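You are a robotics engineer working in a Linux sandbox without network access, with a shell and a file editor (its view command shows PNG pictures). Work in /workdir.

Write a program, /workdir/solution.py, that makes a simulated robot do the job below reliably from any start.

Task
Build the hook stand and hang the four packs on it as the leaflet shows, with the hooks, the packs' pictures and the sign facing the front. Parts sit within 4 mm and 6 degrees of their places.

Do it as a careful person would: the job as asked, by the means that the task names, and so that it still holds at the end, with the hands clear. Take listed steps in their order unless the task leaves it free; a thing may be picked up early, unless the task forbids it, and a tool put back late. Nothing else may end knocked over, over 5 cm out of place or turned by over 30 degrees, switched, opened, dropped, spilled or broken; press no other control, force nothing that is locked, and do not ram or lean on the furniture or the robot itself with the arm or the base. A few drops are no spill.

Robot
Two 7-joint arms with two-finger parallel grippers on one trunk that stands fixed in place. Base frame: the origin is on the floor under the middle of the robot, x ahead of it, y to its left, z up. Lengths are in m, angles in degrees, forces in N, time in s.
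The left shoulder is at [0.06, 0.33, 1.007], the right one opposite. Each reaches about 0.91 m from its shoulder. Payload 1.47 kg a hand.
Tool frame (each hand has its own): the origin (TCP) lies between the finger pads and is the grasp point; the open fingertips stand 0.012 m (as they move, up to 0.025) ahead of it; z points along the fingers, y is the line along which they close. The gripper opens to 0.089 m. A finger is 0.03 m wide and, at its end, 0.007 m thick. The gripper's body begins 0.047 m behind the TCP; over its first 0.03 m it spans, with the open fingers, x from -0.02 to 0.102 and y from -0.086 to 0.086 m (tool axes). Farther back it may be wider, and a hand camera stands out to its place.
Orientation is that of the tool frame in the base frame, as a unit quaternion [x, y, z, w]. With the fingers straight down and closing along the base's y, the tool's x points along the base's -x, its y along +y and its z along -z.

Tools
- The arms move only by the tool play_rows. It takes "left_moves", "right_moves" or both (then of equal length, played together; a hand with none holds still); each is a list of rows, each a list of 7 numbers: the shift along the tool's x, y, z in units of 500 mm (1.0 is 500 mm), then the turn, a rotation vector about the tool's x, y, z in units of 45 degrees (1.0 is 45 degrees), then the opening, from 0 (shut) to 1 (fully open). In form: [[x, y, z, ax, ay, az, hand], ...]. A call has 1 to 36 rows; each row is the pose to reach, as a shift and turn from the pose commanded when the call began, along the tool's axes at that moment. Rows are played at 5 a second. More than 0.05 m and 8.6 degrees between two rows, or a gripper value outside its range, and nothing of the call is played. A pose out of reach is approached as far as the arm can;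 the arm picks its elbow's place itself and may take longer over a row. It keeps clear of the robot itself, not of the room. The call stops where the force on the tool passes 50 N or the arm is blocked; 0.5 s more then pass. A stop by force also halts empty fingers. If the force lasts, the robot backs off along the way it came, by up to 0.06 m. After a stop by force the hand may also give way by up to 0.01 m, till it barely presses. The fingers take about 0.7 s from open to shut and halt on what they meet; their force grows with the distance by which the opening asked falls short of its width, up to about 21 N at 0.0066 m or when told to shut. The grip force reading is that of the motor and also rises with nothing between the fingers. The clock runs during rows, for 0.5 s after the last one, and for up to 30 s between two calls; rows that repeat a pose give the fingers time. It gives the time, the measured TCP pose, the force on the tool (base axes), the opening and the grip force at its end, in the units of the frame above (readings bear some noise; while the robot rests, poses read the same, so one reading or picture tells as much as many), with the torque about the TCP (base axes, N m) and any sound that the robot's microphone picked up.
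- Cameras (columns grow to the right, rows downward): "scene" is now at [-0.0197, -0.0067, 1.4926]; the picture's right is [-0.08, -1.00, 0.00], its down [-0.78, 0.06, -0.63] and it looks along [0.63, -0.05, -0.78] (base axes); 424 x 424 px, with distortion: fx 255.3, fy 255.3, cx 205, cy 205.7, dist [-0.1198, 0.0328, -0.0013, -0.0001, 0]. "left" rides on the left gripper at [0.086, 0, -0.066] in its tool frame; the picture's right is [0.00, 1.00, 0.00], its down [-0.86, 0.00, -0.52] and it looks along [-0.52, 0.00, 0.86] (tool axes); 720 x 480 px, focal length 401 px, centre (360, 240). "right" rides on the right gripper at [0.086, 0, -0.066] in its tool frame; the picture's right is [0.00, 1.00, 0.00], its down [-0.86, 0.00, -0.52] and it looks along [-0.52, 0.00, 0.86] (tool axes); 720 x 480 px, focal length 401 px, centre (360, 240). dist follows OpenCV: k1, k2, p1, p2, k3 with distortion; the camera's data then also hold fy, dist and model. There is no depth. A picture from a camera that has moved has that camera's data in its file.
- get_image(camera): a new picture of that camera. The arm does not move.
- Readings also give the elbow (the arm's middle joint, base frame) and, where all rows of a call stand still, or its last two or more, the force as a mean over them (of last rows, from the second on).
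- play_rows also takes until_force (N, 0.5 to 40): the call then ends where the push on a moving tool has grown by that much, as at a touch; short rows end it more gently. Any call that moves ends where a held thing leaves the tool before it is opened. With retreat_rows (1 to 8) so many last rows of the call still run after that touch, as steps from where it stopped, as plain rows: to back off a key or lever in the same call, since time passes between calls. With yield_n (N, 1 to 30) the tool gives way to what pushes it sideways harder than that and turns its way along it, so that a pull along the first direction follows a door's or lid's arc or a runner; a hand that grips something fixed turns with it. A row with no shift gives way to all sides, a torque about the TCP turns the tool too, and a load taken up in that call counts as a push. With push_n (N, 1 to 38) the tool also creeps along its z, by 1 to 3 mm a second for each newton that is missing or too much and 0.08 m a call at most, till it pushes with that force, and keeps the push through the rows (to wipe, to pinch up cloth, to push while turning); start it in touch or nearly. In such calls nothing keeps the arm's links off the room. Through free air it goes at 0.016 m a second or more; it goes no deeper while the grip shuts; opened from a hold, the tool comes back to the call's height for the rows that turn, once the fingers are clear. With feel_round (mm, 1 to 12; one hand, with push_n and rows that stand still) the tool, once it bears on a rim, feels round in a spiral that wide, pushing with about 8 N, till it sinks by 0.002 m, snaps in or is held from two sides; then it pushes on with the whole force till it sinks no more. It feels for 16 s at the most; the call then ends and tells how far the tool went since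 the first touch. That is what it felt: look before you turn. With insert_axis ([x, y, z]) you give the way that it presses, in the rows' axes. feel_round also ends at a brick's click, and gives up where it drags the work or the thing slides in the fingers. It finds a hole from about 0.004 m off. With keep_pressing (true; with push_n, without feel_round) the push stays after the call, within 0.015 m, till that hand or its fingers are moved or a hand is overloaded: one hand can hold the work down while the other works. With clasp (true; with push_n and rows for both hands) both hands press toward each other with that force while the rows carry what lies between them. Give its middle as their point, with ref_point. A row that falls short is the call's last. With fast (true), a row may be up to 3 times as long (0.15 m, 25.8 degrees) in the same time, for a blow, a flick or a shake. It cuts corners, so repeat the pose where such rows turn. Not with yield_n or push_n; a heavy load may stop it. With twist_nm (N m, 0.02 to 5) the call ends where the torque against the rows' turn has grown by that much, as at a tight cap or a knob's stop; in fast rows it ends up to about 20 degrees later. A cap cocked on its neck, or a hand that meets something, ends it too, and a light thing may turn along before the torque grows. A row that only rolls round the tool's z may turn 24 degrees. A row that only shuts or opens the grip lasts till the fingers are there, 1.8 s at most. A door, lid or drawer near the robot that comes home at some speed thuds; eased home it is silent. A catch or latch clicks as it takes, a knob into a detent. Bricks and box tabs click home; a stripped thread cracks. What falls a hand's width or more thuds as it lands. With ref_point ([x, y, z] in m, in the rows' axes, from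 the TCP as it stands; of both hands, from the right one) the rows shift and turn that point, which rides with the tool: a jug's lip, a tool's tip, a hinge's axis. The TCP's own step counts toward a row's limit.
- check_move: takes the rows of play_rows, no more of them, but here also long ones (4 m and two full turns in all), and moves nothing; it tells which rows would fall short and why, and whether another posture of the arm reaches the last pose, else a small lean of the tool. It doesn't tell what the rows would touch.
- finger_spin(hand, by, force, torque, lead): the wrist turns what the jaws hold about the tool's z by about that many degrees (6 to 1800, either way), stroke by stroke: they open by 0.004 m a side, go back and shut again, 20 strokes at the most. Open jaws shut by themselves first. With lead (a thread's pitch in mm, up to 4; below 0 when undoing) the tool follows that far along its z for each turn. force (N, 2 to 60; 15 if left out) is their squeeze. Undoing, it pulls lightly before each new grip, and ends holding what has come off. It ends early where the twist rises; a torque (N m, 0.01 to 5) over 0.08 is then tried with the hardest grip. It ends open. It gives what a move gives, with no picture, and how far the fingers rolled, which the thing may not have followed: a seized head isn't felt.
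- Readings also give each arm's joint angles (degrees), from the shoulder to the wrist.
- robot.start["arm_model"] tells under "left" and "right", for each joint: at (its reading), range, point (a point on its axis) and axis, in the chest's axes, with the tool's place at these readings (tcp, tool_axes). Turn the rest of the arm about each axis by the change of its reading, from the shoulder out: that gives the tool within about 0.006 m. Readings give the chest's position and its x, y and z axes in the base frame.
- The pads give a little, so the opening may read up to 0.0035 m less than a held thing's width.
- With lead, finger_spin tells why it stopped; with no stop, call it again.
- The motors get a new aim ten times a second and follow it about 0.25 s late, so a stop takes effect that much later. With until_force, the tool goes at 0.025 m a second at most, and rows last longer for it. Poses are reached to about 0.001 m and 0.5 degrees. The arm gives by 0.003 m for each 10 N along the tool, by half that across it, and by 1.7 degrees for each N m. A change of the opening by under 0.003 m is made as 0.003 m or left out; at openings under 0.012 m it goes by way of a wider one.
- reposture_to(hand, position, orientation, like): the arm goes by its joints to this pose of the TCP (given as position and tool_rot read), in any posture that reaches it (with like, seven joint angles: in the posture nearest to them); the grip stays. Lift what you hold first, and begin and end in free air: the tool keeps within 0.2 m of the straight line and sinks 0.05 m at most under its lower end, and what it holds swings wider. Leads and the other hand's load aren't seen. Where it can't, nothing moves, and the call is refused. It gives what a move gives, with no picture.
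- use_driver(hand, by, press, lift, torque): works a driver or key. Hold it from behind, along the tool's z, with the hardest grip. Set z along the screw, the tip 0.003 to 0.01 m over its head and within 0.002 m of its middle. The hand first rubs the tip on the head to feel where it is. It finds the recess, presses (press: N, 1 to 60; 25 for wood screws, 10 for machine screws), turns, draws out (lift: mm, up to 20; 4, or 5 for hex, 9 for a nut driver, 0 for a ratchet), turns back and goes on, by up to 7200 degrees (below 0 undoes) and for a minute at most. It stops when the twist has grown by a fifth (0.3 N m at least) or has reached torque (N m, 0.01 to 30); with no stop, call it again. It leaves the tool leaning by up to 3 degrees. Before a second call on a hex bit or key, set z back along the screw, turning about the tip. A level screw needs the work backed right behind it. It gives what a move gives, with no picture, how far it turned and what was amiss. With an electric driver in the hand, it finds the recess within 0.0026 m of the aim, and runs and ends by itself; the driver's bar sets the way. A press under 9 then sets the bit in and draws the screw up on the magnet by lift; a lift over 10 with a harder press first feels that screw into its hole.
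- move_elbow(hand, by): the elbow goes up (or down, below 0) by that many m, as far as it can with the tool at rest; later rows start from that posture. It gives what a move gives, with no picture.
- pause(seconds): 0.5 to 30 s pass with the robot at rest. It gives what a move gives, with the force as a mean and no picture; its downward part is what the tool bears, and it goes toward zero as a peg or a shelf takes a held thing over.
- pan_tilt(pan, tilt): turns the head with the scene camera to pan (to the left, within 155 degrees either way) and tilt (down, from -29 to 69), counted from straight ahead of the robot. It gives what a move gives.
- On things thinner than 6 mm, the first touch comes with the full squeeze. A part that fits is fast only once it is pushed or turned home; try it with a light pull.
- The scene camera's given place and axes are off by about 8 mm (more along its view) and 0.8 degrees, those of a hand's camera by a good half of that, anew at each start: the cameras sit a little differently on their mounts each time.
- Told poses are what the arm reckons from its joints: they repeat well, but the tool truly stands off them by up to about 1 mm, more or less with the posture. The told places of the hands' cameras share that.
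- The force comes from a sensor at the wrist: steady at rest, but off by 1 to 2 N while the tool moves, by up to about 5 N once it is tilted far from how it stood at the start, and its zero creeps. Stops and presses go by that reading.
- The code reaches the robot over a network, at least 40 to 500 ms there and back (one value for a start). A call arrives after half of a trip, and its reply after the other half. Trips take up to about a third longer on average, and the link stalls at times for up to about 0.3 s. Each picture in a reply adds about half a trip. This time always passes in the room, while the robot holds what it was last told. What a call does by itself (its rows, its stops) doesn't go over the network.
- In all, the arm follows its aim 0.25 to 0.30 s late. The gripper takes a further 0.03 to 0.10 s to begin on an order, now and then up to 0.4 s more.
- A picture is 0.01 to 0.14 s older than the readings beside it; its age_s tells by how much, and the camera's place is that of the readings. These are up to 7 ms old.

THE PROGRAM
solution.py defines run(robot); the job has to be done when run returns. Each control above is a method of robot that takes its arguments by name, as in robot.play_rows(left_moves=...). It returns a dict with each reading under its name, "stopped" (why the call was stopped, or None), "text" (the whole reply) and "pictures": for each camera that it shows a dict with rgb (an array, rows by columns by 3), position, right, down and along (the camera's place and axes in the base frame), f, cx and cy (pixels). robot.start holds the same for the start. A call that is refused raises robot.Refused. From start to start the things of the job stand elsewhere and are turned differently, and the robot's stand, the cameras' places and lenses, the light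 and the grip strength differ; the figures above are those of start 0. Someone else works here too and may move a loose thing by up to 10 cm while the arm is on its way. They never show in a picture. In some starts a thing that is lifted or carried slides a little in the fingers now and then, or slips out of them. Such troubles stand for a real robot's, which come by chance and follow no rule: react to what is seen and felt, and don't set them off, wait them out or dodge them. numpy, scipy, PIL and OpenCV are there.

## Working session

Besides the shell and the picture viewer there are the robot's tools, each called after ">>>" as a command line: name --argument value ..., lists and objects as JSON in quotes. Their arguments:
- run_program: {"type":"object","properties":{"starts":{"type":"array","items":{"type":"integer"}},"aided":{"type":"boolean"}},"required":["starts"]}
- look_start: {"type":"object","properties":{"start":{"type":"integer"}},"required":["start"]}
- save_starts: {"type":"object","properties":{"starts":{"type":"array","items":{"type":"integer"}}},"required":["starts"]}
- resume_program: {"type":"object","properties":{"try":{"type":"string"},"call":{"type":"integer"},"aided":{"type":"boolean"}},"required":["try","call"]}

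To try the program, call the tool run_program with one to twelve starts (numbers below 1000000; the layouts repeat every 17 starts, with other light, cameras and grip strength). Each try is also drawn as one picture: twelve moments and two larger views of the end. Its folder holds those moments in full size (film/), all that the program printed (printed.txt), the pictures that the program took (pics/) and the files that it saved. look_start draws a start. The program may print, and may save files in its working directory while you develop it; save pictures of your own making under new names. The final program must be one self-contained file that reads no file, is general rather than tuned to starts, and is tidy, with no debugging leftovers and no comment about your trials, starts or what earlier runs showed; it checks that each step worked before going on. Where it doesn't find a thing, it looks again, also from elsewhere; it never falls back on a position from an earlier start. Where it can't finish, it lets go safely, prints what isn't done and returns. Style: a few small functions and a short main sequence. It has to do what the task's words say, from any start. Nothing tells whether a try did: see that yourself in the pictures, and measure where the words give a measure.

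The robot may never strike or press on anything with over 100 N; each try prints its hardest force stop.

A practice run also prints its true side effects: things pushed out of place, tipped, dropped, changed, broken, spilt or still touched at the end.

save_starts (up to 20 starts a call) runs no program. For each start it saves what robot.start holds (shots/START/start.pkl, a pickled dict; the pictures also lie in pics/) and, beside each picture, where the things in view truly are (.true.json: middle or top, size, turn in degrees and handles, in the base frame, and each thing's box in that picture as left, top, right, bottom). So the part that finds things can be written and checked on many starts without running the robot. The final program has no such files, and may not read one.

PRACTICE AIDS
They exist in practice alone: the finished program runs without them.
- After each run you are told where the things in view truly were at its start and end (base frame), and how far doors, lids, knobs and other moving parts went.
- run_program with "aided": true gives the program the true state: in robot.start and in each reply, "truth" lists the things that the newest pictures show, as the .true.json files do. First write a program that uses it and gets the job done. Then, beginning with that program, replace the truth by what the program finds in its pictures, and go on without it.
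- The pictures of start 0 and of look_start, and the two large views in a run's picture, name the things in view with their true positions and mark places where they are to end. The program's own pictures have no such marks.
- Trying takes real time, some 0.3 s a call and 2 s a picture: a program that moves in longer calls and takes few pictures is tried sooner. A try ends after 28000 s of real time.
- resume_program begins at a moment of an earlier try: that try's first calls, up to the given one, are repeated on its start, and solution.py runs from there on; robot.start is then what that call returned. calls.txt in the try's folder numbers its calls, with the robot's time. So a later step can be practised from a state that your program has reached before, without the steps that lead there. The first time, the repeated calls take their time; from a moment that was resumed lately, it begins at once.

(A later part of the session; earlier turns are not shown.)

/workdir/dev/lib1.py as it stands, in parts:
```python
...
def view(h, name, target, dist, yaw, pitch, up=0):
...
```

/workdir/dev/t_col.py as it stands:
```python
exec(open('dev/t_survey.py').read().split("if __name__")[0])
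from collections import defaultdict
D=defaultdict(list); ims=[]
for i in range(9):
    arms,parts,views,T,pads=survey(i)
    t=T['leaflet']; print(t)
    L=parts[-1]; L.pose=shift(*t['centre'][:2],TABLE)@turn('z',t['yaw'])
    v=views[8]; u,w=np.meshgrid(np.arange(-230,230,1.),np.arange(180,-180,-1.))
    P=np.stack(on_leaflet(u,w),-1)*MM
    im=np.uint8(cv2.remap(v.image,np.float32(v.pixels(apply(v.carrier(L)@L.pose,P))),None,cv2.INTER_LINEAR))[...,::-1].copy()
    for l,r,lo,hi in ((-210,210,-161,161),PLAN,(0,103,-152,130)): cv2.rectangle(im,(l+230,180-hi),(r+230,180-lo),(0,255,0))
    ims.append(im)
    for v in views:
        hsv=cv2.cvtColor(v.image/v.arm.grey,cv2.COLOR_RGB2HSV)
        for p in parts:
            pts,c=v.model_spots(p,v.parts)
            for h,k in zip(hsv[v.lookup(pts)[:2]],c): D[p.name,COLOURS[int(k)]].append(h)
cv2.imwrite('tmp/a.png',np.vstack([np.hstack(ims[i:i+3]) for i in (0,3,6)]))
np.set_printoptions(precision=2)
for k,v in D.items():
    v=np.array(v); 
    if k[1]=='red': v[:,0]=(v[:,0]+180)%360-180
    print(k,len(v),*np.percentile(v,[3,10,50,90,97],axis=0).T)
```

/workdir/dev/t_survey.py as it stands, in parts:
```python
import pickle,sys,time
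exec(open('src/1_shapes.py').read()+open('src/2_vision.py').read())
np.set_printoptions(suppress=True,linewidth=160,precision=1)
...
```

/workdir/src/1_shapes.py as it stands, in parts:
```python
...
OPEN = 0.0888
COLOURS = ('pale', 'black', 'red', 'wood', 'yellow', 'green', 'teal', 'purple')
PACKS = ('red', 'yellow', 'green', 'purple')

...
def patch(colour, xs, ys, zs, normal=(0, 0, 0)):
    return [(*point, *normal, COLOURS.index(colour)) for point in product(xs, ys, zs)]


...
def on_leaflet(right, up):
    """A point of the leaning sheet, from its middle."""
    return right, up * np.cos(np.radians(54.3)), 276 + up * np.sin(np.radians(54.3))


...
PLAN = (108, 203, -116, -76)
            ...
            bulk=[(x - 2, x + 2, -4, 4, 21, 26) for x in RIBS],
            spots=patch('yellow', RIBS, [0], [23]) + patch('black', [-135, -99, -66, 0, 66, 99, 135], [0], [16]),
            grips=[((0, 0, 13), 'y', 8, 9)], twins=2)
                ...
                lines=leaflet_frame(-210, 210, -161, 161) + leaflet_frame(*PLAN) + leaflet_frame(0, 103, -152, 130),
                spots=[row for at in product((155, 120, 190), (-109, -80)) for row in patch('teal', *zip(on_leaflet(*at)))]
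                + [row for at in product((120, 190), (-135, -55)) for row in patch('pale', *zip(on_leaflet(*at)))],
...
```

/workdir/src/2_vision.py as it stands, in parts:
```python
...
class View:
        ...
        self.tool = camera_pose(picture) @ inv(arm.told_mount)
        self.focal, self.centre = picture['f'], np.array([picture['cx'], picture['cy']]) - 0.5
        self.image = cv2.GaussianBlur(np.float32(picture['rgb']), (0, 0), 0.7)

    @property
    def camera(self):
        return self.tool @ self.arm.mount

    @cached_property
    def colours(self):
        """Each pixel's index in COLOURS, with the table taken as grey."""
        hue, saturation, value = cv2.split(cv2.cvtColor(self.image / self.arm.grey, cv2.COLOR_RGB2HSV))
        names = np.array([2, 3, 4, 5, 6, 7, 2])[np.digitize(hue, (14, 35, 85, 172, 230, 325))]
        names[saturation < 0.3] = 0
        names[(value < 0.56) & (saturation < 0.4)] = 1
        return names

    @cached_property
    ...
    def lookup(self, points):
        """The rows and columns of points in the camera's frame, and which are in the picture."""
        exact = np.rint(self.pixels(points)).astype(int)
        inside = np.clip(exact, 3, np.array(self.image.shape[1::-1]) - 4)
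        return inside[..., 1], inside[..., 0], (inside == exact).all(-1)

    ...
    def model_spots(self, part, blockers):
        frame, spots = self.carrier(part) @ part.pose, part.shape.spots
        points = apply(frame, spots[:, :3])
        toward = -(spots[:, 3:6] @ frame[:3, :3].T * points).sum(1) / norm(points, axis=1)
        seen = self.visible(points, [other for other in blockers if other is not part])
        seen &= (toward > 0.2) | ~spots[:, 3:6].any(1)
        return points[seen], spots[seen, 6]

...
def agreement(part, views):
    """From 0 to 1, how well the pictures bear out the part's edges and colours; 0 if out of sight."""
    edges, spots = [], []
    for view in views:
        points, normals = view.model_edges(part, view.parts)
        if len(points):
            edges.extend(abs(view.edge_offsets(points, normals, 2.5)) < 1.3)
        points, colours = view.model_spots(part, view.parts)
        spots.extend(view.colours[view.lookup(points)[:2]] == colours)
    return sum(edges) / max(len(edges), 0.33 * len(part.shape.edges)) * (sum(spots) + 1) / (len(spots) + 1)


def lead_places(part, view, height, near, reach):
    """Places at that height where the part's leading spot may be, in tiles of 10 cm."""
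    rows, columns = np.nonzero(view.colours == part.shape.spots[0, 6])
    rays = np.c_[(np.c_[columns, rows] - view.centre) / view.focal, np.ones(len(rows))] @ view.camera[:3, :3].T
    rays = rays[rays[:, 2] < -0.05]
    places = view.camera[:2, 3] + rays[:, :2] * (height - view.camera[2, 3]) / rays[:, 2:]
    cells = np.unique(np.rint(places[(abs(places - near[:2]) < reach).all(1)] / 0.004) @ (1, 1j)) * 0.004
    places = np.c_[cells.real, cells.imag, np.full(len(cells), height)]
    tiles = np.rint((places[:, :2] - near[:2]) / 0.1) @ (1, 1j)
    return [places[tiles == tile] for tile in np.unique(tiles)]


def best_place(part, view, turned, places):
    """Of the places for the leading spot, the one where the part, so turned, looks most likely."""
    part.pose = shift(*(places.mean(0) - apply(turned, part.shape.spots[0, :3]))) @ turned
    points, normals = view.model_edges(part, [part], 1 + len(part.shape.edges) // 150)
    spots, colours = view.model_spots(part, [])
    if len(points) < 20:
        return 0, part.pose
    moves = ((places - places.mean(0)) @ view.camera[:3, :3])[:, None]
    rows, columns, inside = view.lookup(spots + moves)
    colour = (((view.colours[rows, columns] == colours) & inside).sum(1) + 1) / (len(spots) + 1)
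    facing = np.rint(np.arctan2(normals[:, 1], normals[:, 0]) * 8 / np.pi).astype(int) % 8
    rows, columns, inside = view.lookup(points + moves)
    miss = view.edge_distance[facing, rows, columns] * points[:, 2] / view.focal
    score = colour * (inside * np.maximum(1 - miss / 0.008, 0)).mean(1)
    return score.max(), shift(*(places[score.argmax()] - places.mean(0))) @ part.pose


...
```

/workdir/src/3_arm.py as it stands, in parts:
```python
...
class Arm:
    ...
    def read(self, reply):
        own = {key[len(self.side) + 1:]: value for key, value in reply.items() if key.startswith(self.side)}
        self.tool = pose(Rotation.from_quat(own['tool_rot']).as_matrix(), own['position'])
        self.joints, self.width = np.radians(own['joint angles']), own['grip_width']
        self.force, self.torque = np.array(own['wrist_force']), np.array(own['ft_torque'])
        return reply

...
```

View /workdir/tmp/a.png

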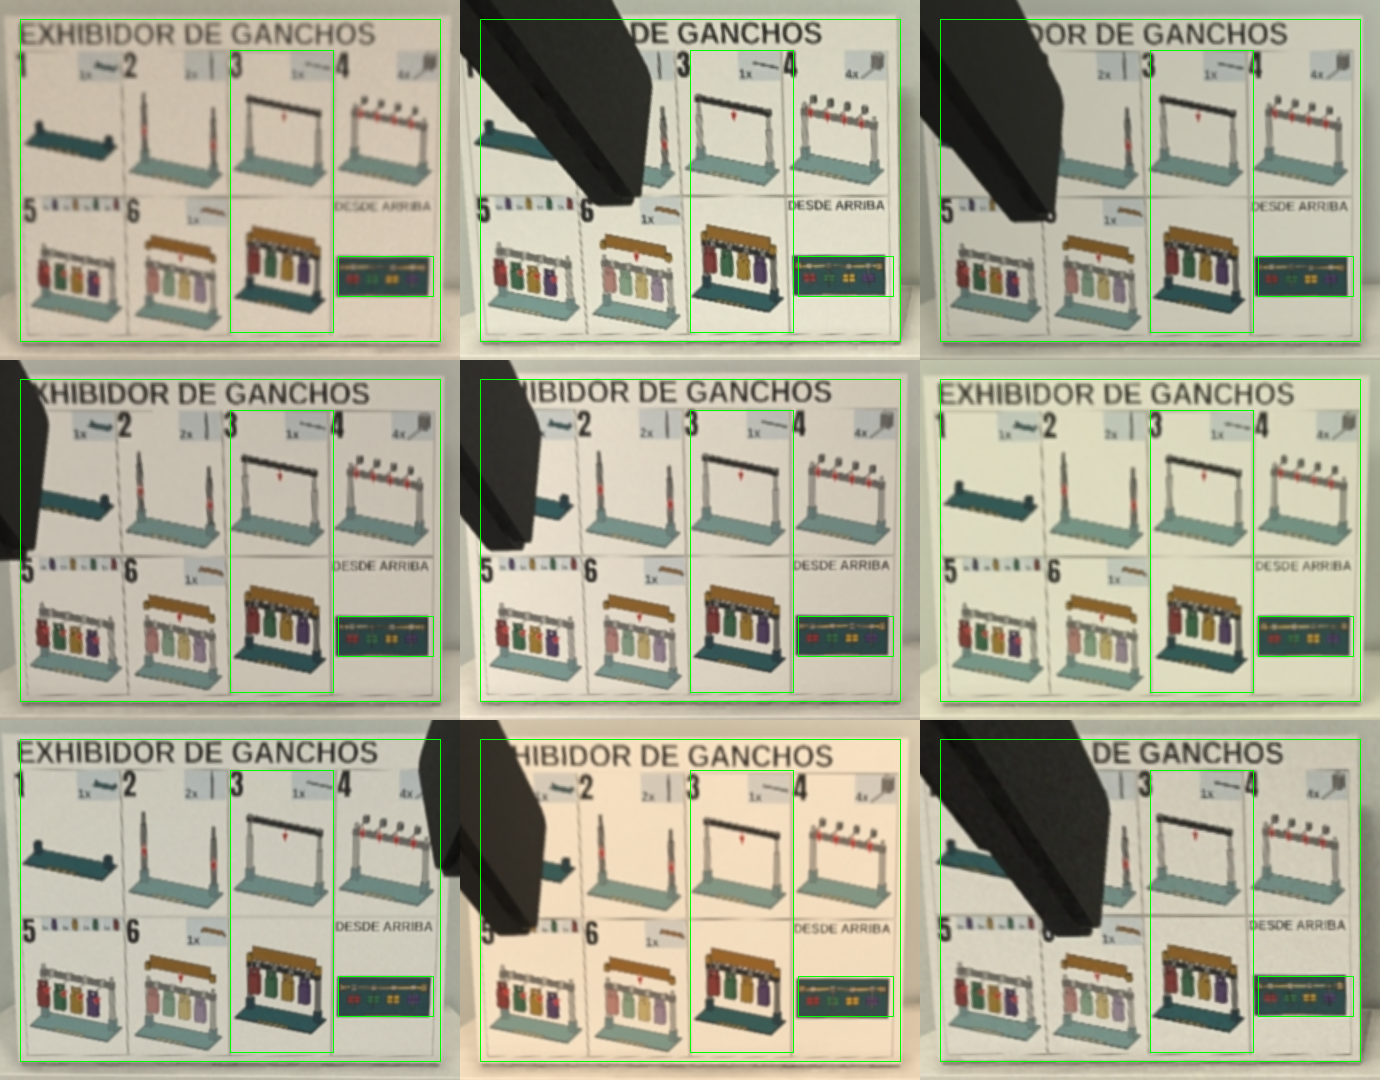

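```bash
cd /workdir && python3 - <<'E'
import re
s=open('src/1_shapes.py').read()
s=s.replace("""COLOURS = ('pale', 'black', 'red', 'wood', 'yellow', 'green', 'teal', 'purple')
""","""# Ranges of hue, saturation and value, with the table taken as a grey of value 1.
COLOURS = dict(pale=(-35, 325, 0, 0.25, 0.55, 9), dark=(-35, 325, 0, 0.6, 0, 0.75), red=(-35, 14, 0.3, 1, 0.2, 9),
               wood=(16, 42, 0.28, 1, 0.2, 9), yellow=(35, 85, 0.3, 1, 0.3, 9), green=(100, 170, 0.28, 1, 0.2, 9),
               teal=(175, 225, 0.3, 1, 0.2, 9), purple=(235, 310, 0.28, 1, 0.2, 9))
""")
s=s.replace("COLOURS.index(colour)","list(COLOURS).index(colour)")
s=s.replace("return right, up * np.cos(np.radians(54.3)), 276 + up * np.sin(np.radians(54.3))","return right, 0.5 * up - 15, 272.5 + 0.866 * up")
open('src/1_shapes.py','w').write(s)
s=open('src/2_vision.py').read()
a=s.index('        """Each pixel\'s index in COLOURS'); b=s.index('    @cached_property\n    def edge_distance')
s=s[:a]+'''        """For each of the COLOURS, which pixels may be of it."""
        hsv = cv2.cvtColor(self.image / self.arm.grey, cv2.COLOR_RGB2HSV)
        hsv[..., 0] = (hsv[..., 0] + 35) % 360 - 35
        return np.array([cv2.inRange(hsv, ranges[::2], ranges[1::2]) > 0 for ranges in COLOURS.values()])

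'''+s[b:]
s=s.replace("return points[seen], spots[seen, 6]","return points[seen], spots[seen, 6].astype(int)")
s=s.replace("spots.extend(view.colours[view.lookup(points)[:2]] == colours)","spots.extend(view.colours[(colours, *view.lookup(points)[:2])])")
s=s.replace("np.nonzero(view.colours == part.shape.spots[0, 6])","np.nonzero(view.colours[int(part.shape.spots[0, 6])])")
s=s.replace("(((view.colours[rows, columns] == colours) & inside)","((view.colours[colours, rows, columns] & inside)")
open('src/2_vision.py','w').write(s)
s=open('dev/t_col.py').read()
s=s.replace("range(9)","(0,3,5,7)").replace("np.vstack([np.hstack(ims[i:i+3]) for i in (0,3,6)])","cv2.resize(np.vstack([np.hstack(ims[i:i+2]) for i in (0,2)]),None,fx=1.5,fy=1.5)").replace("(-210,210,-161,161),PLAN,(0,103,-152,130)","(-210,210,-148,148),(105,199,-100,-61),(0,101,-140,120)").split("np.set_printoptions(precision=2)")[0].replace("COLOURS[int(k)]","k")
open('dev/t_col.py','w').write(s)
E
OMP_NUM_THREADS=1 python3 dev/t_col.py | grep '^base'
```

```text
Traceback (most recent call last):
  File "/workdir/dev/t_col.py", line 1, in <module>
    exec(open('dev/t_survey.py').read().split("if __name__")[0])
    ~~~~^^^^^^^^^^^^^^^^^^^^^^^^^^^^^^^^^^^^^^^^^^^^^^^^^^^^^^^^
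  File "<string>", line 2, in <module>
  File "<string>", line 177, in <module>
  File "<string>", line 93, in patch
ValueError: 'black' is not in list
```

View /workdir/tmp/a.png

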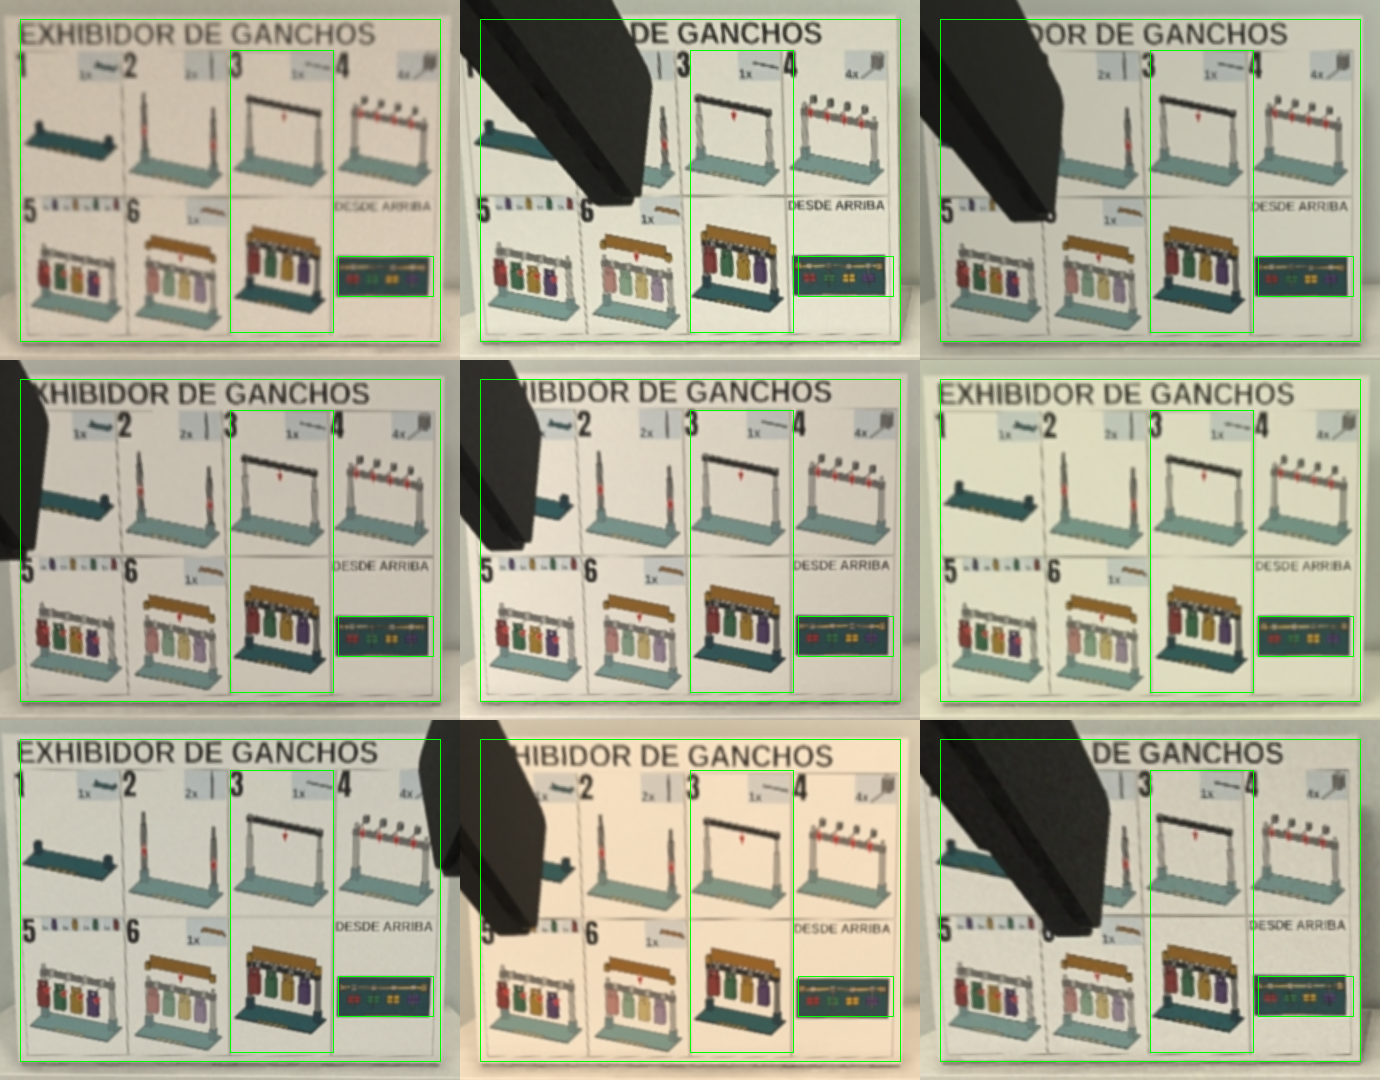

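```bash
cd /workdir && rm -f tmp/a.png && sed -i "s/patch('black'/patch('dark'/; s/for row in patch('teal', \*zip/for row in patch('dark', *zip/" src/1_shapes.py && sed -i 's/fx=1.5,fy=1.5/fx=1,fy=1/' dev/t_col.py && OMP_NUM_THREADS=1 python3 dev/t_col.py | grep '^base'
```

```text
base [0.8] [1,0,-0] | board [0.7] [-0,1,-0] | bar [0.76] [0,-0,-180] | sign [0.81] [1,-1,-0] | red [0.78] [0,-1,0] | yellow [0.85] [1,-1,0] | green [0.83] [1,-1,-0] | purple [0.85] [1,-1,1] | leaflet [0.68] [30,1,2] | 16 s
base [0.85] [0,1,-0] | board [0.69] [1,1,0] | bar [0.8] [-0,0,0] | sign [0.89] [-0,-0,-0] | red [0.86] [-0,0,-1] | yellow [0.89] [0,-0,-1] | green [0.91] [1,-1,0] | purple [0.89] [0,0,1] | leaflet [0.79] [31,10,3] | 13 s
base [0.87] [1,-1,0] | board [0.7] [1,0,0] | bar [0.76] [-0,-1,180] | sign [0.86] [-0,-1,-0] | red [0.77] [0,-2,-0] | yellow [0.88] [-0,-1,0] | green [0.89] [1,-0,1] | purple [0.93] [0,-1,1] | leaflet [0.72] [50,-2,-1] | 17 s
base [0.91] [-0,1,-0] | board [0.69] [-0,2,-0] | bar [0.07, 0.59, 0.78] [-1,1,0] | sign [0.83] [-1,1,-0] | red [0.91] [-1,-0,1] | yellow [0.91] [-1,1,1] | green [0.84] [-1,1,-0] | purple [0.82] [-1,-1,0] | leaflet [0.78] [21,3,2] | 21 s
```

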